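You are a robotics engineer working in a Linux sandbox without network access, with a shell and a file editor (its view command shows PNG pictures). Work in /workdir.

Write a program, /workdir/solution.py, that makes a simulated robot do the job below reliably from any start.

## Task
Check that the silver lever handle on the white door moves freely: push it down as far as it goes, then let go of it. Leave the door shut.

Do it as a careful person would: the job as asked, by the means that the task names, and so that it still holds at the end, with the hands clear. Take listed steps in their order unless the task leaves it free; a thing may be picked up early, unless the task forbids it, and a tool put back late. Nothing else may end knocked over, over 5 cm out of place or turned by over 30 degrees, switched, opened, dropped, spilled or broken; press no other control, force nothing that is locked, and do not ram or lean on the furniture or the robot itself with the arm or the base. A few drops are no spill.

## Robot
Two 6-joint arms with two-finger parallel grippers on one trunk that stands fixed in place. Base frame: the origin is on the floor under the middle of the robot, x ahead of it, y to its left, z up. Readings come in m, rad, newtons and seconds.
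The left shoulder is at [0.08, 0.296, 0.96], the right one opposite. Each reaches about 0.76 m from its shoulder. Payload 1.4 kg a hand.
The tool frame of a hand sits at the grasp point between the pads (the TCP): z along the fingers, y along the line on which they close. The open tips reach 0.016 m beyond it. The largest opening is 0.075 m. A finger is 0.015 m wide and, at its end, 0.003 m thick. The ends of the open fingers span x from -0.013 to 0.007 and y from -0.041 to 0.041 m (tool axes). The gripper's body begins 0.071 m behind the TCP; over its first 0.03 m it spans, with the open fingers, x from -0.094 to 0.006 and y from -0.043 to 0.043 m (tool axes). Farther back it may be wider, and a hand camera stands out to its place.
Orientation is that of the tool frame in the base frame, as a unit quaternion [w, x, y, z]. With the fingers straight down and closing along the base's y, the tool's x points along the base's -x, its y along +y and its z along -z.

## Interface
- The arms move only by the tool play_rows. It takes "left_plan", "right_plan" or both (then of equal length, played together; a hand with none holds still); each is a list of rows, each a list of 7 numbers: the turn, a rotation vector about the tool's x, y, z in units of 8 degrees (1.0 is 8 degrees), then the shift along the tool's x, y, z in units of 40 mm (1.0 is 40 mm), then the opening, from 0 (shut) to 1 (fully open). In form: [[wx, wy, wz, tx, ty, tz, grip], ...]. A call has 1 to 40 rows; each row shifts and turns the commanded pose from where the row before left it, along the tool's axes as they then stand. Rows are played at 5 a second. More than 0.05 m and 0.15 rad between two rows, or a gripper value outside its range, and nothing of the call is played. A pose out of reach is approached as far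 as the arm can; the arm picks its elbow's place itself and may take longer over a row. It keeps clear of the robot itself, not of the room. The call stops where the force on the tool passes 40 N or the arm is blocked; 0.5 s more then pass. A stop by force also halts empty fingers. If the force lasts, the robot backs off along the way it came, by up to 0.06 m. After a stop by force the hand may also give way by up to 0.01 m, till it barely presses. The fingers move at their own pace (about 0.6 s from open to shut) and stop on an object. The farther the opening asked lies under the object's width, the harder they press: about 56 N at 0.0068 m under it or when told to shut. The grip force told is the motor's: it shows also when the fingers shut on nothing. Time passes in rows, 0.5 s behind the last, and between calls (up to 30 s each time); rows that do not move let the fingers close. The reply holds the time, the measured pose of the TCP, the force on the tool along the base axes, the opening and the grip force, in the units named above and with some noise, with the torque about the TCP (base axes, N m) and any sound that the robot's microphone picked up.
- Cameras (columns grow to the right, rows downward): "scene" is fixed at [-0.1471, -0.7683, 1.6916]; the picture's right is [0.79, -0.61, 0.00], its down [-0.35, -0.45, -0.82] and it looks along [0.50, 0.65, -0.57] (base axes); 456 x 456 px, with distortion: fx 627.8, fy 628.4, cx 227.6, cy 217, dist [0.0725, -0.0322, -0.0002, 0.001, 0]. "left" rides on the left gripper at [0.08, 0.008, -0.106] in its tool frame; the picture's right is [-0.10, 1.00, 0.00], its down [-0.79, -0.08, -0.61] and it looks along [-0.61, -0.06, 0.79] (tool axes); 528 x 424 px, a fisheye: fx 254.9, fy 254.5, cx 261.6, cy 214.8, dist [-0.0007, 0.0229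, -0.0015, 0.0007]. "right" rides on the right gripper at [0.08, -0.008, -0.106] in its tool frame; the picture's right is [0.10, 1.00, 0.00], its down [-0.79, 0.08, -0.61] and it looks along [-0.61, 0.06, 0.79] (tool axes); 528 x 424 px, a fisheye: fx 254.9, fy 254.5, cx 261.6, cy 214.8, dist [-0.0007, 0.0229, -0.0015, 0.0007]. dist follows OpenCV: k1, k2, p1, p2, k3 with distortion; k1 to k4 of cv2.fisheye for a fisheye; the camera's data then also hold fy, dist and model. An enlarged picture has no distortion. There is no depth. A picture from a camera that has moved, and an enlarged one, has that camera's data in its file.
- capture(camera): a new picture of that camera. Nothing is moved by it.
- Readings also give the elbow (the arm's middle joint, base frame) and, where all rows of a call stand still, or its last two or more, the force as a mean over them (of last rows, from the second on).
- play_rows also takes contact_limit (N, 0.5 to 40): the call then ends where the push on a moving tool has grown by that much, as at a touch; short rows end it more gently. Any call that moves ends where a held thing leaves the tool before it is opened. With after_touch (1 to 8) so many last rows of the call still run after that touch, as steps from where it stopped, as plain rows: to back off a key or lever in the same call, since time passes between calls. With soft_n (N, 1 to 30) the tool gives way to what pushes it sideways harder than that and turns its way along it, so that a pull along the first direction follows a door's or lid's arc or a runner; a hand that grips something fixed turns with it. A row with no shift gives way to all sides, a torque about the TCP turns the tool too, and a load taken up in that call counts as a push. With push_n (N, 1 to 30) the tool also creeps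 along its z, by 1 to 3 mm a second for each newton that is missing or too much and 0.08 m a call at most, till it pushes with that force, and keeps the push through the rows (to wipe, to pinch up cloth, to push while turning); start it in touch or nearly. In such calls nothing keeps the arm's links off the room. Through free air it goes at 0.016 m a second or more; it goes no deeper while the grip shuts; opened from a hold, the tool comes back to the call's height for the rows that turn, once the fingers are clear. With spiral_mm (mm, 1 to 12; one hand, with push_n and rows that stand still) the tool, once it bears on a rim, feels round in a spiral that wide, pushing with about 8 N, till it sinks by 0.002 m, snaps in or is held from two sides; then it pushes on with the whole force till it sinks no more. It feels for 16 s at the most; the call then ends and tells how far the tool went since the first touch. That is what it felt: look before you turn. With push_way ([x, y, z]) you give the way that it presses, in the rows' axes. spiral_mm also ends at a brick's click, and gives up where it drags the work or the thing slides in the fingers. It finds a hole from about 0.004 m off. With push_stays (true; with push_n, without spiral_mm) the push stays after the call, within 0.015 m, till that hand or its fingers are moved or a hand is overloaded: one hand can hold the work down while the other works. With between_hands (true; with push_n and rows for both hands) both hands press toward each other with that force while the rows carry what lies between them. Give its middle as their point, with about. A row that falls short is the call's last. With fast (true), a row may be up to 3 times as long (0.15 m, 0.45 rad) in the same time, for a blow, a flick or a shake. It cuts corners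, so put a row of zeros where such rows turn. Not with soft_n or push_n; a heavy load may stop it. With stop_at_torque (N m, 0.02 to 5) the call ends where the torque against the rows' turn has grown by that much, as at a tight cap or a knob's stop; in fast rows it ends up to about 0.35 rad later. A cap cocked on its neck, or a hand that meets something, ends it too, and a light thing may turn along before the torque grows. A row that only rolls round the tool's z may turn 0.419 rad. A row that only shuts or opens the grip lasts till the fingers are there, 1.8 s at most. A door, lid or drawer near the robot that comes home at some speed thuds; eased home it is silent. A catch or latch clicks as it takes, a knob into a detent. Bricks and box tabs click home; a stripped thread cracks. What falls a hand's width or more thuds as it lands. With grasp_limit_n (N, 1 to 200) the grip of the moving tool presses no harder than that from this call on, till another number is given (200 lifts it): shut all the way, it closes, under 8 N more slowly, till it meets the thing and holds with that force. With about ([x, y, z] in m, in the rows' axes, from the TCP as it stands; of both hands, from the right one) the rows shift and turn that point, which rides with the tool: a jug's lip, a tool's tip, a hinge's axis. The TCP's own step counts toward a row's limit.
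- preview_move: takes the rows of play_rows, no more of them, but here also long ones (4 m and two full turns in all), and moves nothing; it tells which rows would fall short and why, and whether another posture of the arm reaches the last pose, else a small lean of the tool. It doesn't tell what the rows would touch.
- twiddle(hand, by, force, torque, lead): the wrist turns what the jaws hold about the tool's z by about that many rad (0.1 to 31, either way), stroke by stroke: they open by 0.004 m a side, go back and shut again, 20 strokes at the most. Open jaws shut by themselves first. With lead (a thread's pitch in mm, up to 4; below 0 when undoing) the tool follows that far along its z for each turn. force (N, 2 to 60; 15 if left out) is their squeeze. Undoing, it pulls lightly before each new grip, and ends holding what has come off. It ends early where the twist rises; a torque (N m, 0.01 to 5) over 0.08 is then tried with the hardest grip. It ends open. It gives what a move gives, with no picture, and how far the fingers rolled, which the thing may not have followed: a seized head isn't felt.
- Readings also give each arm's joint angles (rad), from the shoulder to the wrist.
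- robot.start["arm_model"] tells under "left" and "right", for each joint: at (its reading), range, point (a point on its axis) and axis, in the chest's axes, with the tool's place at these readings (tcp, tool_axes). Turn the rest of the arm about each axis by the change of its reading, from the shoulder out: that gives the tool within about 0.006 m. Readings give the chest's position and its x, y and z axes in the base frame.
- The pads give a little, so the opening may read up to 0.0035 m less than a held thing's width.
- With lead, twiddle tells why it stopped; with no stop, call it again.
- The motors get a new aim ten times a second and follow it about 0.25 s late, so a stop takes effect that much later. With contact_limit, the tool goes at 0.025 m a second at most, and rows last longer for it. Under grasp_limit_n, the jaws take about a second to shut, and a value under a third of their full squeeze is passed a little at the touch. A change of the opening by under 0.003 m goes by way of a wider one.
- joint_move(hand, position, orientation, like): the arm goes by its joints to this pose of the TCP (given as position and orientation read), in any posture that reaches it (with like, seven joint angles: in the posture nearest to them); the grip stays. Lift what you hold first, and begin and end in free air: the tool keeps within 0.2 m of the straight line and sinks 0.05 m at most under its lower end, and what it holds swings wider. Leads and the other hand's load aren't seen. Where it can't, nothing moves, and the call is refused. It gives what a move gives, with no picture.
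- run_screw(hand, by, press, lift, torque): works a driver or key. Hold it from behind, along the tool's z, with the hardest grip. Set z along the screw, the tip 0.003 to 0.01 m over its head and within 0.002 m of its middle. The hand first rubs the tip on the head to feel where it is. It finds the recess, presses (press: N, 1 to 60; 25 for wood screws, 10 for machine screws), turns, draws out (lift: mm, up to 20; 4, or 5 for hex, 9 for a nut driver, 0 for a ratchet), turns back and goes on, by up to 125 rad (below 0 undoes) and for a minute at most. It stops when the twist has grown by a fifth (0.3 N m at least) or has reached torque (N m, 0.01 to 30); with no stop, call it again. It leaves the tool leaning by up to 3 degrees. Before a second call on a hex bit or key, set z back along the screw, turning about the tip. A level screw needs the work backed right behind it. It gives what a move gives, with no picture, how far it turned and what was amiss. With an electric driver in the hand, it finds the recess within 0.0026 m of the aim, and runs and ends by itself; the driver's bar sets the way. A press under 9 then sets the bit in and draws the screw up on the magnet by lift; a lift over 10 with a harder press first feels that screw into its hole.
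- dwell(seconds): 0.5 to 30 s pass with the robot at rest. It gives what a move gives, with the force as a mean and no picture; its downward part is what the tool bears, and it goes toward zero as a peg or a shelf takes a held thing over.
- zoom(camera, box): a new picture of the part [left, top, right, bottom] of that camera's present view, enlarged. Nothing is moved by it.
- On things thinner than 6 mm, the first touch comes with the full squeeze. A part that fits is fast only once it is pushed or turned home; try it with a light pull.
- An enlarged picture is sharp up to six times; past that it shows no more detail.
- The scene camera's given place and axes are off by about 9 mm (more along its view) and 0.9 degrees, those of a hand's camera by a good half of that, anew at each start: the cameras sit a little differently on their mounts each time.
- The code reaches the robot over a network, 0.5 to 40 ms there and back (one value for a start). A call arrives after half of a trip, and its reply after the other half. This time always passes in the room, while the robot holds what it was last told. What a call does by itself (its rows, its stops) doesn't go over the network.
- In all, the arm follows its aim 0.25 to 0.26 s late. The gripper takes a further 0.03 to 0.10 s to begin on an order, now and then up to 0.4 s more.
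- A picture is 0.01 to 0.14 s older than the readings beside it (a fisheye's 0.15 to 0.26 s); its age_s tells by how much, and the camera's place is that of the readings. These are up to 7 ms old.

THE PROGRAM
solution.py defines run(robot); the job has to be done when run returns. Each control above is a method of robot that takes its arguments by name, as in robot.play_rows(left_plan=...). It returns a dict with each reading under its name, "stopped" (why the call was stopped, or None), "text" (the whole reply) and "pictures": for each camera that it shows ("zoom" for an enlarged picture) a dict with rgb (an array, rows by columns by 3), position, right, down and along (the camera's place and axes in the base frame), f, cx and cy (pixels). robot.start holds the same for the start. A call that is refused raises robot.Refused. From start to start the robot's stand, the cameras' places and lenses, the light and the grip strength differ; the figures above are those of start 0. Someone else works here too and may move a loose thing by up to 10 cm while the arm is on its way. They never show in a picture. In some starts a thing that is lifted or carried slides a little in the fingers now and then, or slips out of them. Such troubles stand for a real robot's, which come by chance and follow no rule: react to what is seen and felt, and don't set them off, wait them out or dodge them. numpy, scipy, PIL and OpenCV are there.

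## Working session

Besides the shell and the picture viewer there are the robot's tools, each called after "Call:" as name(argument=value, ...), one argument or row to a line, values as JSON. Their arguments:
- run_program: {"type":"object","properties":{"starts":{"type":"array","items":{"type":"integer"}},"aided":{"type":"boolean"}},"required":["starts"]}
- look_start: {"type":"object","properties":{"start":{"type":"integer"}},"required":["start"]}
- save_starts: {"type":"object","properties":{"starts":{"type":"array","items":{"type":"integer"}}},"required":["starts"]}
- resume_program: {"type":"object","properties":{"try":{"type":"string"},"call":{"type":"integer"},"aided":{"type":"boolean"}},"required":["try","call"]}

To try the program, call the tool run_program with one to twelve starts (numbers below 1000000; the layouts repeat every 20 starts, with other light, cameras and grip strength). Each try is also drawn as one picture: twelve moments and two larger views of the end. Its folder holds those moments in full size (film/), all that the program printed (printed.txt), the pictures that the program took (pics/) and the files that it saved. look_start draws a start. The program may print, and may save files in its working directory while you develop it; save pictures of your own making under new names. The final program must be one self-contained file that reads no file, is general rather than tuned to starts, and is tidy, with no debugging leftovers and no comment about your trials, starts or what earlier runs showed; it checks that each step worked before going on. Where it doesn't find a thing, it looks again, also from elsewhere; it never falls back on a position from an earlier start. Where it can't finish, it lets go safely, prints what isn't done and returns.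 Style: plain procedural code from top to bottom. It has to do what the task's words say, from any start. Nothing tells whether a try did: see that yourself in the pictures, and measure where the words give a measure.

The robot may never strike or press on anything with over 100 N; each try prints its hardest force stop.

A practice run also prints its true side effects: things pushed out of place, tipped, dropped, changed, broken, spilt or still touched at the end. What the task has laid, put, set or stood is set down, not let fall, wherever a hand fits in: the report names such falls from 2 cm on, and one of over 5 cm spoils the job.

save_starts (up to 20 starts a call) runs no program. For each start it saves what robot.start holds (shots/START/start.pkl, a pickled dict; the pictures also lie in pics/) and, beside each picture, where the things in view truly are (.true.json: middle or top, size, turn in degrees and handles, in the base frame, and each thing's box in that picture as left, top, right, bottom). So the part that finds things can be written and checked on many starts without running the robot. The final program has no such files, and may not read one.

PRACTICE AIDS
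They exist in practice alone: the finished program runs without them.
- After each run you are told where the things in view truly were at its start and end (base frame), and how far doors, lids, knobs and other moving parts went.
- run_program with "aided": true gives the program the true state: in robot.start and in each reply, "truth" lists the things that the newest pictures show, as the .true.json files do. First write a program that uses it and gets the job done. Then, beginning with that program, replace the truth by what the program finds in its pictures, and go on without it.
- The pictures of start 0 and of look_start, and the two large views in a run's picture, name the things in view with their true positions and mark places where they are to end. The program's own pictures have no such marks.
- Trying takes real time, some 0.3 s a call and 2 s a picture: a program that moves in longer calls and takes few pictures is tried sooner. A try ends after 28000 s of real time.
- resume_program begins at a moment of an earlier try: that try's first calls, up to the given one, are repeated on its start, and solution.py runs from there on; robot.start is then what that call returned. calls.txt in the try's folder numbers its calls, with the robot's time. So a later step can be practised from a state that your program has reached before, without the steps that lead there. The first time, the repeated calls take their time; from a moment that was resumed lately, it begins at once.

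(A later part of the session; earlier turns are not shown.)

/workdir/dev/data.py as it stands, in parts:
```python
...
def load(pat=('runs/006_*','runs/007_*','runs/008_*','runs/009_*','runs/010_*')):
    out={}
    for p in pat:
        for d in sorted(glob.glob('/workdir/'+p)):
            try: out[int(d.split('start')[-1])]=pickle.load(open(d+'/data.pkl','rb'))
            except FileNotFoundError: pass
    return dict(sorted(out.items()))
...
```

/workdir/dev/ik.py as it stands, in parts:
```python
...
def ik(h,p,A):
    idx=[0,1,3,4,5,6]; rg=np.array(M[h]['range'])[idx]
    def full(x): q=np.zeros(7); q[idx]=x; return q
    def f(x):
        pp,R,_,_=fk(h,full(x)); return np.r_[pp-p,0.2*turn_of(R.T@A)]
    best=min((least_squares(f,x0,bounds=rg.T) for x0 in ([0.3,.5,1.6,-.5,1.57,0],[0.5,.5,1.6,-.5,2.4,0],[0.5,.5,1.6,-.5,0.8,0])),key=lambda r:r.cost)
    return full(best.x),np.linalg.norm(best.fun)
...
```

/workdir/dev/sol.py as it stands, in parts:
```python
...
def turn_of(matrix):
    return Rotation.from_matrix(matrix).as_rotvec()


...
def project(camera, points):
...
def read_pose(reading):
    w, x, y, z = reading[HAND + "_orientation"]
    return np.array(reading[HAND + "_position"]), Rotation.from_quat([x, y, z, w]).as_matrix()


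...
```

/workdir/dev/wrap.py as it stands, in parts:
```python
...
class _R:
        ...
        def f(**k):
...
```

Call:
run_program(
  starts=[9,11,12,20,21,22,23,24],
  aided=true,
)

```text
start 9: the program ran to its end; ended at 50 s after 34 calls; force stops 0; side effects: room door lever is still touched; picture: runs/011_start9/film.png
truly, at the start (base frame, m): door lever middle [0.675, 0.125, 1.021], turned to -0.0 degrees (shut 0.0, open 40.0); door middle [0.471, 0.33, 0.999], turned to 0.0 degrees (shut 0.0, open 100.0)
truly, at the end (base frame, m): door lever middle [0.677, 0.123, 1.006], turned to 22.3 degrees (shut 0.0, open 40.0); door middle [0.471, 0.33, 0.999], turned to -0.0 degrees (shut 0.0, open 100.0)
truly, parts that move: door lever turns from 0 (shut) to 40 (open) degrees: -0 at the start, -0 to 40 on the way, 22.3 at the end; door turns from 0 (shut) to 100 (open) degrees: 0 at the start, 0 to 0 on the way, -0 at the end; light switch rocker turns from -7 (shut) to 7 (open) degrees: 7 at the start, 7 to 7 on the way, 7 at the end

start 11: the program ran to its end; ended at 74 s after 54 calls; force stops 0; side effects: room door lever is still touched; picture: runs/011_start11/film.png
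truly, at the start (base frame, m): door lever middle [0.71, 0.09, 1.021], turned to -0.0 degrees (shut 0.0, open 40.0); door middle [0.506, 0.294, 0.999], turned to 0.0 degrees (shut 0.0, open 100.0)
truly, at the end (base frame, m): door lever middle [0.717, 0.084, 0.995], turned to 40.0 degrees (shut 0.0, open 40.0); door middle [0.506, 0.294, 0.999], turned to -0.0 degrees (shut 0.0, open 100.0)
truly, parts that move: door lever turns from 0 (shut) to 40 (open) degrees: -0 at the start, -0 to 40 on the way, 40 at the end; door turns from 0 (shut) to 100 (open) degrees: 0 at the start, 0 to 0 on the way, -0 at the end; light switch rocker turns from -7 (shut) to 7 (open) degrees: 7 at the start, 7 to 7 on the way, 7 at the end

start 12: the program ran to its end; ended at 52 s after 36 calls; force stops 0; side effects: room door lever is still touched; picture: runs/011_start12/film.png
truly, at the start (base frame, m): door lever middle [0.746, 0.125, 1.021], turned to -0.0 degrees (shut 0.0, open 40.0); door middle [0.542, 0.33, 0.999], turned to 0.0 degrees (shut 0.0, open 100.0)
truly, at the end (base frame, m): door lever middle [0.749, 0.122, 1.002], turned to 27.9 degrees (shut 0.0, open 40.0); door middle [0.542, 0.33, 0.999], turned to -0.0 degrees (shut 0.0, open 100.0); light switch rocker middle [1.029, -0.06, 1.143], turned to 7.0 degrees (shut -7.0, open 7.0)
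truly, parts that move: door lever turns from 0 (shut) to 40 (open) degrees: -0 at the start, -0 to 40 on the way, 27.9 at the end; door turns from 0 (shut) to 100 (open) degrees: 0 at the start, 0 to 0 on the way, -0 at the end; light switch rocker turns from -7 (shut) to 7 (open) degrees: 7 at the start, 7 to 7 on the way, 7 at the end

start 20: the program ran to its end; ended at 75 s after 53 calls; force stops 0; side effects: room door lever is still touched; picture: runs/011_start20/film.png
truly, at the start (base frame, m): door lever middle [0.675, 0.125, 1.021], turned to -0.0 degrees (shut 0.0, open 40.0); door middle [0.471, 0.33, 0.999], turned to 0.0 degrees (shut 0.0, open 100.0)
truly, at the end (base frame, m): door lever middle [0.678, 0.123, 1.003], turned to 27.0 degrees (shut 0.0, open 40.0); door middle [0.471, 0.33, 0.999], turned to -0.0 degrees (shut 0.0, open 100.0); light switch rocker middle [0.958, -0.06, 1.143], turned to 7.0 degrees (shut -7.0, open 7.0)
truly, parts that move: door lever turns from 0 (shut) to 40 (open) degrees: -0 at the start, -0 to 40 on the way, 27 at the end; door turns from 0 (shut) to 100 (open) degrees: 0 at the start, 0 to 0 on the way, -0 at the end; light switch rocker turns from -7 (shut) to 7 (open) degrees: 7 at the start, 7 to 7 on the way, 7 at the end

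start 21: the program ran to its end; ended at 71 s after 49 calls; force stops 0; side effects: room door lever is still touched; picture: runs/011_start21/film.png
truly, at the start (base frame, m): door lever middle [0.746, 0.125, 1.021], turned to -0.0 degrees (shut 0.0, open 40.0); door middle [0.542, 0.33, 0.999], turned to 0.0 degrees (shut 0.0, open 100.0)
truly, at the end (base frame, m): door lever middle [0.749, 0.122, 1.001], turned to 29.3 degrees (shut 0.0, open 40.0); door middle [0.542, 0.33, 0.999], turned to -0.0 degrees (shut 0.0, open 100.0)
truly, parts that move: door lever turns from 0 (shut) to 40 (open) degrees: -0 at the start, -0 to 40 on the way, 29.3 at the end; door turns from 0 (shut) to 100 (open) degrees: 0 at the start, 0 to 0 on the way, -0 at the end; light switch rocker turns from -7 (shut) to 7 (open) degrees: 7 at the start, 7 to 7 on the way, 7 at the end

start 22: the program ran to its end; ended at 57 s after 40 calls; force stops 0; side effects: room door lever is still touched; picture: runs/011_start22/film.png
truly, at the start (base frame, m): door lever middle [0.71, 0.09, 1.021], turned to -0.0 degrees (shut 0.0, open 40.0); door middle [0.506, 0.294, 0.999], turned to 0.0 degrees (shut 0.0, open 100.0)
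truly, at the end (base frame, m): door lever middle [0.713, 0.087, 1.003], turned to 25.8 degrees (shut 0.0, open 40.0); door middle [0.506, 0.294, 0.999], turned to -0.0 degrees (shut 0.0, open 100.0)
truly, parts that move: door lever turns from 0 (shut) to 40 (open) degrees: -0 at the start, -0 to 40 on the way, 25.8 at the end; door turns from 0 (shut) to 100 (open) degrees: 0 at the start, 0 to 0 on the way, -0 at the end; light switch rocker turns from -7 (shut) to 7 (open) degrees: 7 at the start, 7 to 7 on the way, 7 at the end

start 23: the program ran to its end; ended at 47 s after 31 calls; force stops 0; side effects: room door lever is still touched; picture: runs/011_start23/film.png
truly, at the start (base frame, m): door lever middle [0.675, 0.125, 1.021], turned to -0.0 degrees (shut 0.0, open 40.0); door middle [0.471, 0.33, 0.999], turned to 0.0 degrees (shut 0.0, open 100.0)
truly, at the end (base frame, m): door lever middle [0.677, 0.124, 1.007], turned to 20.1 degrees (shut 0.0, open 40.0); door middle [0.471, 0.329, 0.999], turned to 0.0 degrees (shut 0.0, open 100.0); light switch rocker middle [0.958, -0.06, 1.143], turned to 7.0 degrees (shut -7.0, open 7.0)
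truly, parts that move: door lever turns from 0 (shut) to 40 (open) degrees: -0 at the start, -0 to 40 on the way, 20.1 at the end; door turns from 0 (shut) to 100 (open) degrees: 0 at the start, 0 to 0 on the way, 0 at the end; light switch rocker turns from -7 (shut) to 7 (open) degrees: 7 at the start, 7 to 7 on the way, 7 at the end

start 24: the program ran to its end; ended at 66 s after 45 calls; force stops 0; side effects: room door lever is still touched; picture: runs/011_start24/film.png
truly, at the start (base frame, m): door lever middle [0.746, 0.125, 1.021], turned to -0.0 degrees (shut 0.0, open 40.0); door middle [0.542, 0.33, 0.999], turned to 0.0 degrees (shut 0.0, open 100.0)
truly, at the end (base frame, m): door lever middle [0.748, 0.123, 1.003], turned to 26.0 degrees (shut 0.0, open 40.0); door middle [0.542, 0.33, 0.999], turned to -0.0 degrees (shut 0.0, open 100.0)
truly, parts that move: door lever turns from 0 (shut) to 40 (open) degrees: -0 at the start, -0 to 40 on the way, 26 at the end; door turns from 0 (shut) to 100 (open) degrees: 0 at the start, 0 to 0 on the way, -0 at the end; light switch rocker turns from -7 (shut) to 7 (open) degrees: 7 at the start, 7 to 7 on the way, 7 at the end
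```

```bash
cd /workdir; cat > dev/an1.py <<'E'
import sys,pickle,numpy as np
sys.path.insert(0,'dev')
import ik
from sol import *
for s in sys.argv[2:]:
    R,M=pickle.load(open(f'runs/{sys.argv[1]}_start{s}/rec.pkl','rb'))
    ik.M=M
    print('start',s)
    for r in R[-5:]:
        p,A=read_pose(r['reply']); q=np.array(r['reply']['right_joint angles'])
        qc,e=ik.ik('right',r['aim'],r['axes'])
        print(r['ok'],'dp',(1e3*(p-r['aim'])).round(0),'%.0f'%(1e3*np.linalg.norm(p-r['aim'])),'rot %.3f'%np.linalg.norm(turn_of(A.T@r['axes'])),'dq',(q-qc)[[0,1,3,4,5,6]].round(3),'e %.3f'%e,'F',r['reply']['right_force'],r['reply']['right_torque'])
E
python3 dev/an1.py 011 9 11 12 20 21 22 23 24; tail -32 runs/011_start12/log.txt | cut -c1-700
```

```text
start 9
True dp [-1.  3. 81.] 81 rot 0.221 dq [ 0.001 -0.053 -0.017 -0.158 -0.014 -0.007] e 0.000 F [-6.0, -3.5, 7.8] [-0.08, 0.06, 0.03]
True dp [-1.  3. 86.] 86 rot 0.232 dq [ 0.001 -0.058 -0.017 -0.165 -0.014 -0.005] e 0.000 F [-6.4, -4.3, 7.4] [-0.03, -0.01, -0.08]
True dp [-2.  4. 90.] 90 rot 0.245 dq [ 0.002 -0.062 -0.016 -0.169 -0.018 -0.009] e 0.000 F [-7.1, -4.5, 7.6] [-0.06, 0.0, -0.01]
True dp [-3.  6. 94.] 95 rot 0.258 dq [ 0.006 -0.063 -0.02  -0.18  -0.016 -0.008] e 0.000 F [-6.7, -4.5, 7.5] [-0.04, 0.01, -0.04]
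False dp [-13.  12. 122.] 124 rot 0.356 dq [ 0.017 -0.074 -0.022 -0.265 -0.034 -0.005] e 0.000 F [-1.3, 0.2, 0.1] [0.02, -0.07, 0.04]
start 11
True dp [-69.  80.  65.] 124 rot 0.384 dq [ 0.102 -0.062  0.026 -0.185 -0.209  0.025] e 0.000 F [-24.0, 0.0, 6.6] [-0.07, 0.61, -0.23]
True dp [-72.  85.  66.] 129 rot 0.401 dq [ 0.106 -0.06   0.023 -0.19  -0.223  0.029] e 0.000 F [-25.0, -1.1, 6.0] [-0.09, 0.73, -0.22]
True dp [-75.  89.  66.] 134 rot 0.419 dq [ 0.111 -0.059  0.021 -0.198 -0.234  0.03 ] e 0.000 F [-25.8, 0.9, 6.8] [-0.08, 0.69, -0.26]
True dp [-78.  93.  67.] 139 rot 0.434 dq [ 0.116 -0.062  0.023 -0.199 -0.245  0.029] e 0.000 F [-26.0, 2.1, 6.2] [-0.04, 0.64, -0.24]
True dp [-81.  98.  68.] 144 rot 0.447 dq [ 0.12  -0.063  0.024 -0.206 -0.256  0.028] e 0.000 F [-26.9, 1.6, 6.3] [-0.08, 0.74, -0.24]
start 12
True dp [-15.  24.  53.] 60 rot 0.134 dq [ 0.025 -0.041  0.    -0.092 -0.053  0.014] e 0.000 F [-9.1, -2.2, 4.3] [-0.07, 0.06, -0.13]
True dp [-16.  27.  54.] 62 rot 0.139 dq [ 0.03  -0.042 -0.001 -0.096 -0.052  0.011] e 0.000 F [-10.0, -1.9, 5.2] [-0.05, 0.13, -0.2]
True dp [-19.  30.  57.] 67 rot 0.152 dq [ 0.031 -0.042 -0.001 -0.102 -0.061  0.011] e 0.000 F [-10.2, -1.3, 4.5] [-0.09, 0.07, -0.26]
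True dp [-21.  34.  59.] 71 rot 0.163 dq [ 0.036 -0.048  0.007 -0.11  -0.067  0.011] e 0.000 F [-8.0, 0.0, 5.1] [-0.09, 0.07, -0.21]
False dp [-31.  46.  82.] 99 rot 0.249 dq [ 0.049 -0.043 -0.024 -0.157 -0.1    0.013] e 0.000 F [2.1, 1.5, 1.0] [-0.06, 0.09, 0.05]
start 20
True dp [-56.  62.  92.] 125 rot 0.362 dq [ 0.09  -0.07  -0.001 -0.205 -0.135  0.009] e 0.000 F [-17.4, 0.7, 8.2] [0.05, 0.26, -0.29]
True dp [-59.  65.  95.] 129 rot 0.378 dq [ 0.094 -0.071 -0.001 -0.212 -0.143  0.008] e 0.000 F [-18.1, 2.0, 9.0] [0.03, 0.22, -0.27]
True dp [-62.  69.  97.] 134 rot 0.392 dq [ 0.096 -0.073 -0.002 -0.22  -0.153  0.011] e 0.000 F [-18.1, 1.6, 9.1] [0.03, 0.28, -0.22]
True dp [-64.  72.  99.] 138 rot 0.410 dq [ 0.101 -0.072 -0.005 -0.23  -0.16   0.011] e 0.000 F [-20.3, 0.3, 8.8] [-0.06, 0.47, -0.31]
False dp [-84.  80. 122.] 168 rot 0.525 dq [ 0.113 -0.078 -0.008 -0.316 -0.219  0.012] e 0.000 F [-0.5, 1.3, -1.3] [-0.03, 0.01, 0.08]
start 21
True dp [-41.  51. 104.] 123 rot 0.328 dq [ 0.068 -0.085  0.015 -0.206 -0.088 -0.001] e 0.000 F [-15.3, -1.5, 8.8] [-0.02, 0.21, -0.33]
True dp [-43.  55. 107.] 127 rot 0.342 dq [ 0.073 -0.09   0.017 -0.216 -0.092  0.   ] e 0.000 F [-18.0, -2.2, 8.5] [-0.05, 0.23, -0.36]
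True dp [-46.  58. 109.] 132 rot 0.364 dq [ 0.075 -0.08   0.005 -0.231 -0.101 -0.002] e 0.000 F [-18.8, -1.9, 8.4] [-0.06, 0.2, -0.41]
True dp [-49.  61. 112.] 137 rot 0.382 dq [ 0.079 -0.081 -0.001 -0.237 -0.113  0.   ] e 0.000 F [-18.8, -2.4, 8.0] [-0.02, 0.16, -0.44]
False dp [-65.  69. 133.] 164 rot 0.492 dq [ 0.09  -0.085  0.005 -0.336 -0.16  -0.002] e 0.000 F [-7.1, -2.6, 3.3] [-0.05, 0.02, 0.03]
start 22
True dp [-6. 12. 82.] 83 rot 0.226 dq [ 0.01  -0.05  -0.015 -0.174 -0.037 -0.   ] e 0.000 F [-9.8, -3.7, 6.5] [-0.03, 0.03, -0.13]
True dp [-7. 14. 86.] 88 rot 0.240 dq [ 0.015 -0.051 -0.017 -0.187 -0.035  0.001] e 0.000 F [-9.8, -2.9, 7.4] [0.01, 0.01, -0.14]
True dp [-9. 16. 90.] 92 rot 0.254 dq [ 0.016 -0.052 -0.018 -0.194 -0.043 -0.004] e 0.000 F [-10.4, -3.4, 8.3] [0.02, 0.04, -0.18]
True dp [-10.  18.  94.] 96 rot 0.271 dq [ 0.018 -0.051 -0.024 -0.204 -0.048 -0.006] e 0.000 F [-11.1, -2.9, 8.9] [-0.05, 0.04, -0.17]
False dp [-22.  27. 122.] 126 rot 0.386 dq [ 0.032 -0.055 -0.031 -0.299 -0.078 -0.008] e 0.000 F [-2.3, -0.1, -0.1] [0.06, -0.01, 0.03]
start 23
True dp [ 1.  3. 74.] 74 rot 0.191 dq [-0.003 -0.044 -0.013 -0.164 -0.024  0.001] e 0.000 F [-5.8, -4.1, 5.7] [-0.05, -0.02, 0.1]
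True dp [ 2.  2. 77.] 77 rot 0.203 dq [-0.004 -0.042 -0.014 -0.175 -0.024  0.002] e 0.000 F [-4.8, -3.0, 6.8] [-0.03, -0.02, 0.08]
True dp [ 2.  2. 79.] 79 rot 0.215 dq [-0.004 -0.04  -0.017 -0.181 -0.024 -0.002] e 0.000 F [-5.2, -4.8, 4.9] [0.03, -0.03, 0.01]
True dp [ 2.  2. 83.] 83 rot 0.224 dq [-0.006 -0.044 -0.017 -0.186 -0.025 -0.001] e 0.000 F [-6.7, -5.7, 8.2] [0.01, -0.05, 0.01]
False dp [ -5.   7. 112.] 112 rot 0.323 dq [ 0.002 -0.053 -0.026 -0.266 -0.041 -0.002] e 0.000 F [0.1, 0.6, 1.4] [0.07, -0.04, -0.04]
start 24
True dp [-26.  37.  90.] 101 rot 0.265 dq [ 0.044 -0.062 -0.01  -0.176 -0.073 -0.002] e 0.000 F [-14.2, -2.7, 6.8] [-0.05, 0.05, -0.28]
True dp [-28.  40.  93.] 105 rot 0.275 dq [ 0.049 -0.061 -0.009 -0.182 -0.073 -0.002] e 0.000 F [-16.2, -3.6, 6.9] [-0.05, 0.09, -0.34]
True dp [-30.  44.  95.] 109 rot 0.286 dq [ 0.051 -0.063 -0.012 -0.187 -0.085  0.002] e 0.000 F [-15.9, -3.1, 7.0] [0.0, 0.09, -0.3]
True dp [-33.  47.  98.] 113 rot 0.302 dq [ 0.055 -0.061 -0.018 -0.193 -0.099  0.005] e 0.000 F [-17.7, -3.3, 7.6] [-0.05, 0.18, -0.34]
False dp [-49.  59. 123.] 145 rot 0.422 dq [ 0.068 -0.062 -0.026 -0.286 -0.147  0.01 ] e 0.000 F [-3.4, -2.2, 1.0] [-0.07, 0.05, 0.01]
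arc -5 in=-0.2 a=42.9 r=83.8 dep=44.9 lag=64.9 Fn=8.1 Fz=4.5 40.0 -0.0 J3=0.62
arc -5 in=-0.2 a=42.9 r=83.6 dep=44.6 lag=69.8 Fn=5.6 Fz=5.1 40.0 -0.0 J3=0.60
STOP stopped in row 4 (right hand): the arm was blocked (hand on something outside); the commanded pose is now the measured one
TEXT stops so far: 1
TEXT stopped in row 4 (right hand): the arm was blocked (hand on something outside); the commanded pose is now the measured one
arc -5 in=-0.0 a=27.6 r=85.4 dep=42.7 lag=0.0 Fn=-2.5 Fz=1.0 27.9 -0.0 J3=0.53
t: 52.4
left_position: [0.3064, 0.2999, 0.8862]
left_orientation: [0.002, 0.005, 1.0, 0.003]
left_force: [1.6, -0.7, 0.1]
left_mean force: [-0.19, 0.27, -0.13]
left_torque: [-0.02, 0.01, 0.0]
left_gripper_width: 0.0749
left_grip_force: 0.0
left_joint angles: [0.005, 0.136, 0.0, 2.059, 0.942, 1.578, -0.003]
left_elbow: [0.1155, 0.3007, 1.2211]
right_position: [0.7015, 0.1257, 0.9852]
right_orientation: [0.798, -0.465, 0.382, 0.031]
right_force: [2.1, 1.5, 1.0]
right_mean force: [-7.88, 0.89, 5.27]
right_torque: [-0.06, 0.09, 0.05]
right_gripper_width: 0.0
right_grip_force: 38.5
right_joint angles: [0.546, 1.456, 0.0, 0.534, -0.717, 1.21, -0.735]
right_elbow: [0.3003, -0.1572, 0.9865]
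right joints allow a turn about the tool's z of: [0.698, -0.873]
chest position: [-0.0001, -0.0002, 0.9599]
chest axes: [[1.0, 0.0, 0.0002], [0.0, 1.0, 0.0], [-0.0002, 0.0, 1.0]]
stops so far: 1
stopped in row 4 (right hand): the arm was blocked (hand on something outside); the commanded pose is now the measured one
every row is in reach
{'stopped': None, 'text': 'right hand would fall short: row 1 (row 1: the arm is stretched; short by 0.313 m and 0.0 rad; no clear posture reaches the last pose from here)', 'right hand would fall short': 'row 1 (row 1: the arm is stretched; short by 0.313 m and 0.0 rad; no clear posture reaches the last pose from here)', 'truth': [{'name': 'door lever', 'centre': [0.749, 0.122, 1.002], 'handles': [[0.674, 0.087, 0.989]], 'moves': 'turns', 'axis': [-0.71, -0.71, 0.0], 'pivot': [0.759, 0.083, 1.02], 'now': 27.9, 'shut_open': [0.0, 40.0]}, {'name': 'door', 'centre': [0.542, 0.33, 0.999], 'handles': [[0.677, 0.081, 0.978]], 'moves': 'turns', 'axis': [0.0, 0.0, -1.0], 'pivot': [0.247, 0.59, 1.0]
```

```bash
cd /workdir; for s in 11 20 21 22 23 24; do echo == $s; grep -E "^(fit|arc|STOP|TEXT)" runs/011_start$s/log.txt | cut -c1-130 | awk '/^fit zoom/ || !/^fit/' | awk '!/^arc/ || NR%2==0'; done
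```

```text
== 11
fit zoom q=0.69 ang=-0.0 at [0.734  0.0359 1.026 ] d [ -5.4 -44.1 -33.2] rot [0.5 7.1 0.5] side -1
fit zoom q=0.84 ang=0.0 at [0.6928 0.0464 1.0784] d [-31.2  51.7  14.4] rot [ 5.9 -1.4  4.8] side -1
fit zoom q=0.78 ang=0.0 at [0.6966 0.0457 1.0784] d [ 2.8  0.1 -2.5] rot [ 0.9  0.1 -1.3] side -1
arc -10 in=0.0 a=-16.1 r=88.6 dep=52.6 lag=9.9 Fn=0.5 Fz=2.8 -0.0 0.0 J3=1.54
arc -10 in=-0.0 a=-2.6 r=82.1 dep=53.1 lag=8.8 Fn=-0.3 Fz=1.3 -0.0 0.0 J3=1.58
arc -10 in=-0.0 a=7.1 r=79.1 dep=53.3 lag=14.7 Fn=-0.0 Fz=2.3 -0.0 0.0 J3=1.61
arc -10 in=-0.0 a=8.6 r=79.7 dep=54.9 lag=32.7 Fn=1.3 Fz=3.2 0.3 -0.0 J3=1.63
arc -10 in=-0.0 a=16.7 r=80.1 dep=55.6 lag=40.5 Fn=3.3 Fz=3.9 8.6 -0.0 J3=1.65
arc -5 in=-0.0 a=21.6 r=81.2 dep=54.7 lag=43.1 Fn=3.6 Fz=4.5 13.7 -0.0 J3=1.65
arc -5 in=-0.0 a=27.0 r=81.1 dep=55.4 lag=44.3 Fn=5.1 Fz=5.0 18.9 -0.0 J3=1.66
arc -5 in=-0.0 a=32.6 r=82.5 dep=55.5 lag=45.2 Fn=5.8 Fz=4.7 24.6 -0.0 J3=1.66
arc -5 in=-0.4 a=38.0 r=83.5 dep=55.8 lag=46.0 Fn=9.2 Fz=4.5 30.3 -0.0 J3=1.66
arc -5 in=-0.5 a=44.0 r=85.0 dep=55.7 lag=45.9 Fn=9.1 Fz=4.6 36.5 -0.0 J3=1.65
arc -5 in=-0.5 a=47.6 r=85.6 dep=55.7 lag=49.9 Fn=12.8 Fz=4.8 40.0 -0.0 J3=1.64
arc -5 in=-0.7 a=47.9 r=85.5 dep=56.0 lag=59.3 Fn=12.5 Fz=4.2 40.0 -0.0 J3=1.63
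arc -5 in=-1.0 a=48.4 r=85.5 dep=56.5 lag=68.5 Fn=13.3 Fz=5.9 40.0 -0.0 J3=1.62
arc -5 in=-1.0 a=49.0 r=85.6 dep=56.9 lag=77.7 Fn=14.1 Fz=5.3 40.0 -0.0 J3=1.61
arc -5 in=-0.8 a=49.3 r=85.5 dep=57.3 lag=87.1 Fn=17.2 Fz=5.3 40.0 -0.0 J3=1.60
arc -5 in=-0.9 a=50.0 r=85.4 dep=57.8 lag=96.2 Fn=17.3 Fz=5.6 40.0 -0.0 J3=1.58
arc -5 in=-1.1 a=50.7 r=85.6 dep=58.5 lag=105.3 Fn=15.3 Fz=5.5 40.0 -0.0 J3=1.57
arc -5 in=-1.1 a=51.5 r=86.1 dep=58.6 lag=114.4 Fn=16.9 Fz=5.6 40.0 -0.0 J3=1.55
arc -5 in=-1.0 a=52.2 r=86.0 dep=59.0 lag=123.4 Fn=16.8 Fz=6.6 40.0 -0.0 J3=1.53
arc -5 in=-1.2 a=52.8 r=86.1 dep=59.6 lag=132.7 Fn=17.5 Fz=6.8 40.0 -0.0 J3=1.51
arc -5 in=-1.1 a=53.2 r=86.0 dep=59.7 lag=142.2 Fn=17.7 Fz=6.3 40.0 -0.0 J3=1.49
== 20
fit zoom q=0.73 ang=-0.0 at [0.6882 0.0864 1.0352] d [  0.2 -11.2 -11.4] rot [ 1.   3.4 -0.5] side -1
fit zoom q=0.82 ang=0.0 at [0.6773 0.0868 1.0494] d [-7.  12.   5.2] rot [ 3.9 -0.5  2.3] side -1
fit zoom q=0.79 ang=0.0 at [0.6795 0.0866 1.0463] d [ 1.6 -3.  -1.1] rot [ 0.1  0.2 -0.4] side -1
arc -10 in=0.0 a=-15.9 r=89.6 dep=52.9 lag=9.9 Fn=0.8 Fz=1.4 -0.0 0.0 J3=1.52
arc -10 in=-0.0 a=-3.1 r=83.0 dep=52.1 lag=9.6 Fn=-0.3 Fz=2.0 -0.0 0.0 J3=1.55
arc -10 in=-0.0 a=1.5 r=81.3 dep=52.4 lag=22.8 Fn=0.2 Fz=3.7 0.0 -0.0 J3=1.57
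arc -10 in=-0.0 a=5.5 r=81.1 dep=52.8 lag=37.2 Fn=2.0 Fz=3.8 3.6 -0.0 J3=1.58
arc -10 in=-0.0 a=15.9 r=81.5 dep=52.4 lag=41.9 Fn=4.1 Fz=3.9 13.6 -0.0 J3=1.59
arc -5 in=-0.0 a=20.9 r=81.1 dep=52.6 lag=44.1 Fn=4.1 Fz=4.3 17.9 -0.0 J3=1.60
arc -5 in=-0.0 a=26.7 r=81.3 dep=52.4 lag=44.8 Fn=6.8 Fz=4.2 23.6 -0.0 J3=1.60
arc -5 in=-0.0 a=33.0 r=82.0 dep=52.5 lag=44.4 Fn=7.9 Fz=4.9 29.3 -0.0 J3=1.60
arc -5 in=-0.0 a=37.1 r=82.1 dep=52.8 lag=47.6 Fn=6.4 Fz=5.2 33.2 -0.0 J3=1.59
arc -5 in=-0.3 a=42.8 r=82.7 dep=52.7 lag=47.6 Fn=11.7 Fz=5.4 38.6 -0.0 J3=1.59
arc -5 in=-0.2 a=44.7 r=82.9 dep=53.1 lag=54.4 Fn=9.1 Fz=5.9 40.0 -0.0 J3=1.58
arc -5 in=-0.5 a=44.9 r=82.6 dep=53.6 lag=63.9 Fn=10.8 Fz=4.9 40.0 -0.0 J3=1.57
arc -5 in=-0.5 a=45.4 r=82.8 dep=54.5 lag=73.1 Fn=12.4 Fz=6.2 40.0 -0.0 J3=1.56
arc -5 in=-0.6 a=45.9 r=82.7 dep=54.8 lag=82.3 Fn=10.0 Fz=6.7 40.0 -0.0 J3=1.55
arc -5 in=-0.6 a=46.2 r=82.7 dep=55.1 lag=91.7 Fn=10.1 Fz=7.1 40.0 -0.0 J3=1.54
arc -5 in=-0.6 a=47.0 r=83.2 dep=55.1 lag=100.4 Fn=12.0 Fz=7.2 40.0 -0.0 J3=1.52
arc -5 in=-0.6 a=47.5 r=83.3 dep=55.9 lag=109.6 Fn=10.8 Fz=8.3 40.0 -0.0 J3=1.51
arc -5 in=-0.7 a=47.9 r=83.1 dep=56.2 lag=118.9 Fn=12.9 Fz=8.0 40.0 -0.0 J3=1.49
arc -5 in=-0.6 a=48.0 r=83.2 dep=56.7 lag=128.7 Fn=11.4 Fz=9.0 40.0 -0.0 J3=1.48
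arc -5 in=-0.6 a=48.7 r=83.3 dep=57.4 lag=137.7 Fn=14.2 Fz=8.8 40.0 -0.0 J3=1.45
STOP stopped in row 4 (right hand): the arm was blocked (hand on something outside); the commanded pose is now the measured one
TEXT stops so far: 1
TEXT stopped in row 4 (right hand): the arm was blocked (hand on something outside); the commanded pose is now the measured one
arc -5 in=-0.8 a=31.9 r=87.1 dep=65.5 lag=0.0 Fn=-0.6 Fz=-1.3 27.0 -0.0 J3=1.44
== 21
fit zoom q=0.72 ang=0.0 at [0.7473 0.0803 1.0396] d [ 3.2 28.6 40.4] rot [ 0.8  5.1 -0.6] side -1
fit zoom q=0.79 ang=0.0 at [0.7623 0.0871 1.0198] d [  5.1 -24.1 -15.5] rot [ 0.7 -0.3  4.8] side -1
fit zoom q=0.80 ang=0.0 at [0.7641 0.0859 1.0225] d [ 2.   2.6 -0.8] rot [-0.2 -0.6 -0.1] side -1
arc -10 in=0.0 a=-17.4 r=90.5 dep=53.7 lag=12.5 Fn=-0.2 Fz=1.0 -0.0 0.0 J3=0.97
arc -10 in=-0.0 a=-7.8 r=84.2 dep=53.0 lag=16.5 Fn=0.6 Fz=2.3 -0.0 -0.0 J3=1.01
arc -10 in=-0.0 a=-7.5 r=84.6 dep=52.6 lag=36.2 Fn=1.2 Fz=3.4 0.1 -0.0 J3=1.02
arc -10 in=-0.0 a=2.3 r=82.5 dep=52.4 lag=42.0 Fn=5.6 Fz=4.3 9.9 -0.0 J3=1.04
arc -10 in=-0.0 a=11.3 r=81.6 dep=51.0 lag=48.7 Fn=3.2 Fz=4.6 18.9 -0.0 J3=1.05
arc -5 in=-0.0 a=18.8 r=80.3 dep=50.5 lag=51.8 Fn=2.3 Fz=5.1 25.6 -0.0 J3=1.06
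arc -5 in=-0.0 a=23.7 r=79.6 dep=50.8 lag=53.6 Fn=5.4 Fz=5.9 29.8 -0.0 J3=1.06
arc -5 in=-0.0 a=28.5 r=79.9 dep=51.1 lag=55.3 Fn=6.5 Fz=5.5 33.7 -0.0 J3=1.06
arc -5 in=-0.1 a=33.6 r=80.6 dep=51.5 lag=56.2 Fn=7.8 Fz=5.7 37.9 -0.0 J3=1.06
arc -5 in=-0.2 a=36.7 r=82.7 dep=50.8 lag=60.6 Fn=8.8 Fz=5.5 40.0 -0.0 J3=1.04
arc -5 in=-0.3 a=37.2 r=83.1 dep=50.4 lag=69.8 Fn=9.2 Fz=6.7 40.0 -0.0 J3=1.02
arc -5 in=-0.6 a=37.4 r=83.5 dep=50.0 lag=79.4 Fn=9.3 Fz=6.4 40.0 -0.0 J3=1.00
arc -5 in=-0.5 a=37.6 r=84.1 dep=49.5 lag=89.2 Fn=11.1 Fz=6.8 40.0 -0.0 J3=0.98
arc -5 in=-0.3 a=38.1 r=84.2 dep=49.5 lag=98.3 Fn=14.8 Fz=7.1 40.0 -0.0 J3=0.95
arc -5 in=-0.7 a=38.5 r=84.2 dep=49.7 lag=107.5 Fn=12.0 Fz=7.2 40.0 -0.0 J3=0.93
arc -5 in=-0.5 a=38.9 r=84.2 dep=50.0 lag=116.9 Fn=14.6 Fz=7.0 40.0 -0.0 J3=0.90
arc -5 in=-0.6 a=39.2 r=84.1 dep=50.4 lag=126.3 Fn=14.2 Fz=8.5 40.0 -0.0 J3=0.87
arc -5 in=-0.9 a=39.5 r=84.3 dep=50.9 lag=135.9 Fn=14.9 Fz=8.0 40.0 -0.0 J3=0.82
STOP stopped in row 4 (right hand): the arm was blocked (hand on something outside); the commanded pose is now the measured one
TEXT stops so far: 1
TEXT stopped in row 4 (right hand): the arm was blocked (hand on something outside); the commanded pose is now the measured one
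arc -5 in=-0.9 a=25.2 r=89.8 dep=58.1 lag=0.0 Fn=6.8 Fz=3.3 29.3 -0.0 J3=0.81
== 22
fit zoom q=0.78 ang=-0.0 at [0.7369 0.0419 1.0315] d [ -1.7 -15.8 -20.8] rot [0.9 6.4 0.1] side -1
fit zoom q=0.84 ang=-0.0 at [0.7261 0.0557 0.989 ] d [-15.5 -40.3  -2.7] rot [-2.1  0.8 -3.3] side -1
fit zoom q=0.81 ang=0.0 at [0.7278 0.0548 0.9927] d [ 1.9  3.6 -0.1] rot [-0.2  0.3  0.4] side -1
arc -10 in=0.0 a=-16.3 r=88.1 dep=53.0 lag=9.9 Fn=0.8 Fz=2.0 -0.0 0.0 J3=1.35
arc -10 in=-0.0 a=-7.7 r=83.4 dep=51.7 lag=16.3 Fn=2.2 Fz=2.6 -0.0 -0.0 J3=1.36
arc -10 in=-0.0 a=-6.5 r=82.8 dep=51.3 lag=34.4 Fn=3.5 Fz=4.2 1.1 -0.0 J3=1.38
arc -10 in=-0.0 a=2.1 r=80.5 dep=50.1 lag=41.8 Fn=2.9 Fz=4.4 9.9 -0.0 J3=1.39
arc -10 in=-0.0 a=11.7 r=79.3 dep=48.7 lag=47.4 Fn=2.3 Fz=4.2 18.7 -0.0 J3=1.40
arc -5 in=-0.0 a=18.5 r=79.6 dep=48.0 lag=51.6 Fn=0.6 Fz=5.3 24.1 -0.0 J3=1.41
arc -5 in=-0.0 a=24.7 r=78.9 dep=48.2 lag=50.9 Fn=1.3 Fz=3.7 29.3 -0.0 J3=1.41
arc -5 in=-0.0 a=29.8 r=79.4 dep=47.9 lag=51.5 Fn=3.6 Fz=5.1 32.9 -0.0 J3=1.41
arc -5 in=-0.0 a=35.6 r=80.2 dep=48.7 lag=50.6 Fn=5.7 Fz=5.0 37.0 -0.0 J3=1.41
arc -5 in=-0.0 a=39.7 r=79.6 dep=48.1 lag=52.3 Fn=6.4 Fz=5.6 40.0 -0.0 J3=1.40
arc -5 in=-0.0 a=40.2 r=79.3 dep=47.4 lag=61.2 Fn=11.0 Fz=7.4 40.0 -0.0 J3=1.38
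arc -5 in=-0.4 a=40.4 r=79.2 dep=47.4 lag=70.7 Fn=9.6 Fz=6.5 40.0 -0.0 J3=1.37
arc -5 in=-0.3 a=41.1 r=79.7 dep=47.5 lag=79.2 Fn=9.8 Fz=8.3 40.0 -0.0 J3=1.35
STOP stopped in row 4 (right hand): the arm was blocked (hand on something outside); the commanded pose is now the measured one
TEXT stops so far: 1
TEXT stopped in row 4 (right hand): the arm was blocked (hand on something outside); the commanded pose is now the measured one
== 23
fit zoom q=0.75 ang=-0.0 at [0.6842 0.0708 1.0315] d [ -1.7  -9.8 -11.3] rot [ 0.6  4.  -0.3] side -1
fit zoom q=0.83 ang=-0.0 at [0.7024 0.0762 0.9791] d [ 10.9 -48.9 -21.6] rot [-2.2 -0.9 -4.8] side -1
fit zoom q=0.83 ang=0.0 at [0.6991 0.0797 0.9861] d [-5.4  6.5  0.2] rot [-0.5 -0.4  0.3] side -1
arc -10 in=0.0 a=-15.9 r=88.8 dep=52.8 lag=9.6 Fn=0.1 Fz=1.9 -0.0 0.0 J3=1.42
arc -10 in=-0.0 a=-10.2 r=85.4 dep=52.6 lag=20.3 Fn=1.1 Fz=2.5 -0.0 0.0 J3=1.44
arc -10 in=-0.0 a=-9.2 r=85.6 dep=51.1 lag=39.0 Fn=1.3 Fz=4.1 0.7 -0.0 J3=1.45
arc -10 in=-0.0 a=-2.3 r=81.9 dep=50.5 lag=48.3 Fn=2.1 Fz=5.1 9.3 -0.0 J3=1.46
arc -10 in=-0.0 a=6.0 r=81.5 dep=49.8 lag=56.5 Fn=4.5 Fz=5.1 18.6 -0.0 J3=1.47
arc -10 in=-0.3 a=14.6 r=79.6 dep=49.4 lag=62.8 Fn=5.6 Fz=6.2 27.5 -0.0 J3=1.47
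arc -5 in=-0.0 a=21.0 r=78.5 dep=48.7 lag=66.7 Fn=7.1 Fz=6.8 33.8 -0.0 J3=1.47
arc -5 in=-0.1 a=24.7 r=77.8 dep=48.8 lag=69.7 Fn=5.5 Fz=6.8 37.1 -0.0 J3=1.46
arc -5 in=-0.1 a=28.3 r=77.3 dep=48.6 lag=72.6 Fn=8.8 Fz=8.2 40.0 -0.0 J3=1.45
STOP stopped in row 4 (right hand): the arm was blocked (hand on something outside); the commanded pose is now the measured one
TEXT stops so far: 1
TEXT stopped in row 4 (right hand): the arm was blocked (hand on something outside); the commanded pose is now the measured one
arc -5 in=-0.3 a=10.2 r=81.3 dep=50.5 lag=0.0 Fn=-0.5 Fz=1.4 20.1 0.0 J3=1.44
== 24
fit zoom q=0.74 ang=-0.0 at [0.7676 0.0792 1.0012] d [ -6.  -11.6 -19.5] rot [-0.6  1.2  0.4] side -1
fit zoom q=0.78 ang=0.0 at [0.7681 0.0872 1.0113] d [-5.  10.6 -4.8] rot [-1.   1.1 -0.2] side -1
fit zoom q=0.77 ang=0.0 at [0.7683 0.0866 1.0142] d [0.5 2.8 0.1] rot [-0.1 -0.2  0.3] side -1
arc -10 in=0.0 a=-17.1 r=89.3 dep=52.9 lag=11.6 Fn=-1.4 Fz=1.9 -0.0 0.0 J3=0.88
arc -10 in=-0.0 a=-6.1 r=82.6 dep=53.1 lag=13.7 Fn=-0.4 Fz=1.7 -0.0 0.0 J3=0.93
arc -10 in=-0.0 a=-0.3 r=80.7 dep=51.9 lag=25.3 Fn=1.8 Fz=3.3 -0.0 -0.0 J3=0.94
arc -10 in=-0.0 a=0.9 r=80.1 dep=52.2 lag=43.5 Fn=2.4 Fz=4.2 1.2 -0.0 J3=0.97
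arc -10 in=-0.0 a=10.0 r=80.5 dep=51.5 lag=50.2 Fn=-0.4 Fz=4.2 10.4 0.0 J3=1.00
arc -10 in=-0.0 a=18.4 r=80.0 dep=50.5 lag=56.8 Fn=2.6 Fz=5.0 18.9 -0.0 J3=1.00
arc -5 in=-0.0 a=24.4 r=79.7 dep=50.5 lag=56.4 Fn=5.6 Fz=4.7 24.7 -0.0 J3=1.01
arc -5 in=-0.0 a=28.9 r=80.8 dep=50.1 lag=58.3 Fn=6.8 Fz=6.6 28.5 -0.0 J3=1.01
arc -5 in=-0.2 a=34.3 r=80.2 dep=49.5 lag=58.0 Fn=6.0 Fz=4.4 33.5 -0.0 J3=1.00
arc -5 in=-0.2 a=38.1 r=81.4 dep=49.4 lag=60.6 Fn=3.0 Fz=5.1 36.9 -0.0 J3=0.99
arc -5 in=-0.1 a=41.9 r=82.9 dep=49.2 lag=63.1 Fn=6.8 Fz=5.6 40.0 -0.0 J3=0.98
arc -5 in=-0.5 a=42.4 r=84.0 dep=47.6 lag=72.4 Fn=9.2 Fz=6.0 40.0 -0.0 J3=0.94
arc -5 in=-0.3 a=42.5 r=84.2 dep=47.0 lag=82.2 Fn=11.6 Fz=6.2 40.0 -0.0 J3=0.92
arc -5 in=-0.5 a=42.8 r=84.0 dep=47.0 lag=91.6 Fn=10.4 Fz=6.2 40.0 -0.0 J3=0.89
arc -5 in=-0.6 a=43.2 r=83.9 dep=46.8 lag=100.7 Fn=14.1 Fz=6.9 40.0 -0.0 J3=0.87
arc -5 in=-0.8 a=43.7 r=83.9 dep=46.7 lag=109.9 Fn=15.0 Fz=7.6 40.0 -0.0 J3=0.83
STOP stopped in row 4 (right hand): the arm was blocked (hand on something outside); the commanded pose is now the measured one
TEXT stops so far: 1
TEXT stopped in row 4 (right hand): the arm was blocked (hand on something outside); the commanded pose is now the measured one
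arc -5 in=-0.9 a=25.9 r=89.0 dep=51.5 lag=0.0 Fn=4.0 Fz=1.0 26.0 -0.0 J3=0.81
```

```bash
cd /workdir; cat > dev/an2.py <<'E'
import sys,pickle,numpy as np,cv2
sys.path.insert(0,'dev')
from sol import *
ims=[]
for s in sys.argv[2:]:
    F=pickle.load(open(f'runs/{sys.argv[1]}_start{s}/fits.pkl','rb'))
    P=[f for f in F if f[0].get('model')=='fisheye']
    pic,_,_,q,l=P[1]
    im=np.ascontiguousarray(pic['rgb'][...,::-1])
    # tool frame from camera
    C=np.array([[0.10,1,0],[-0.79,0.08,-0.61],[-0.61,0.06,0.79]]); u,_,v=np.linalg.svd(C); C=u@v
    cam=dict(pic,position=np.array([0.08,-0.008,-0.106]),right=C[0],down=C[1],along=C[2])
    px=project(cam,np.array([[0,0,0],[0.005,0,0.016],[0.007,0,-0.03]]))
    im=cv2.resize(im[100:340,160:400],None,fx=2,fy=2,interpolation=cv2.INTER_CUBIC)
    for p in px: cv2.circle(im,tuple(((p-[160,100]+.25)*2).round().astype(int)),2,(0,0,255),-1)
    cv2.putText(im,s,(5,470),0,0.8,(0,255,0),2)
    ims.append(im)
while len(ims)%4: ims.append(ims[0]*0)
cv2.imwrite('dev/o.png',np.vstack([np.hstack(ims[i:i+4]) for i in range(0,len(ims),4)]))
E
python3 dev/an2.py 011 9 11 12 20 21 22 23 24
```

```text
(no output)
```

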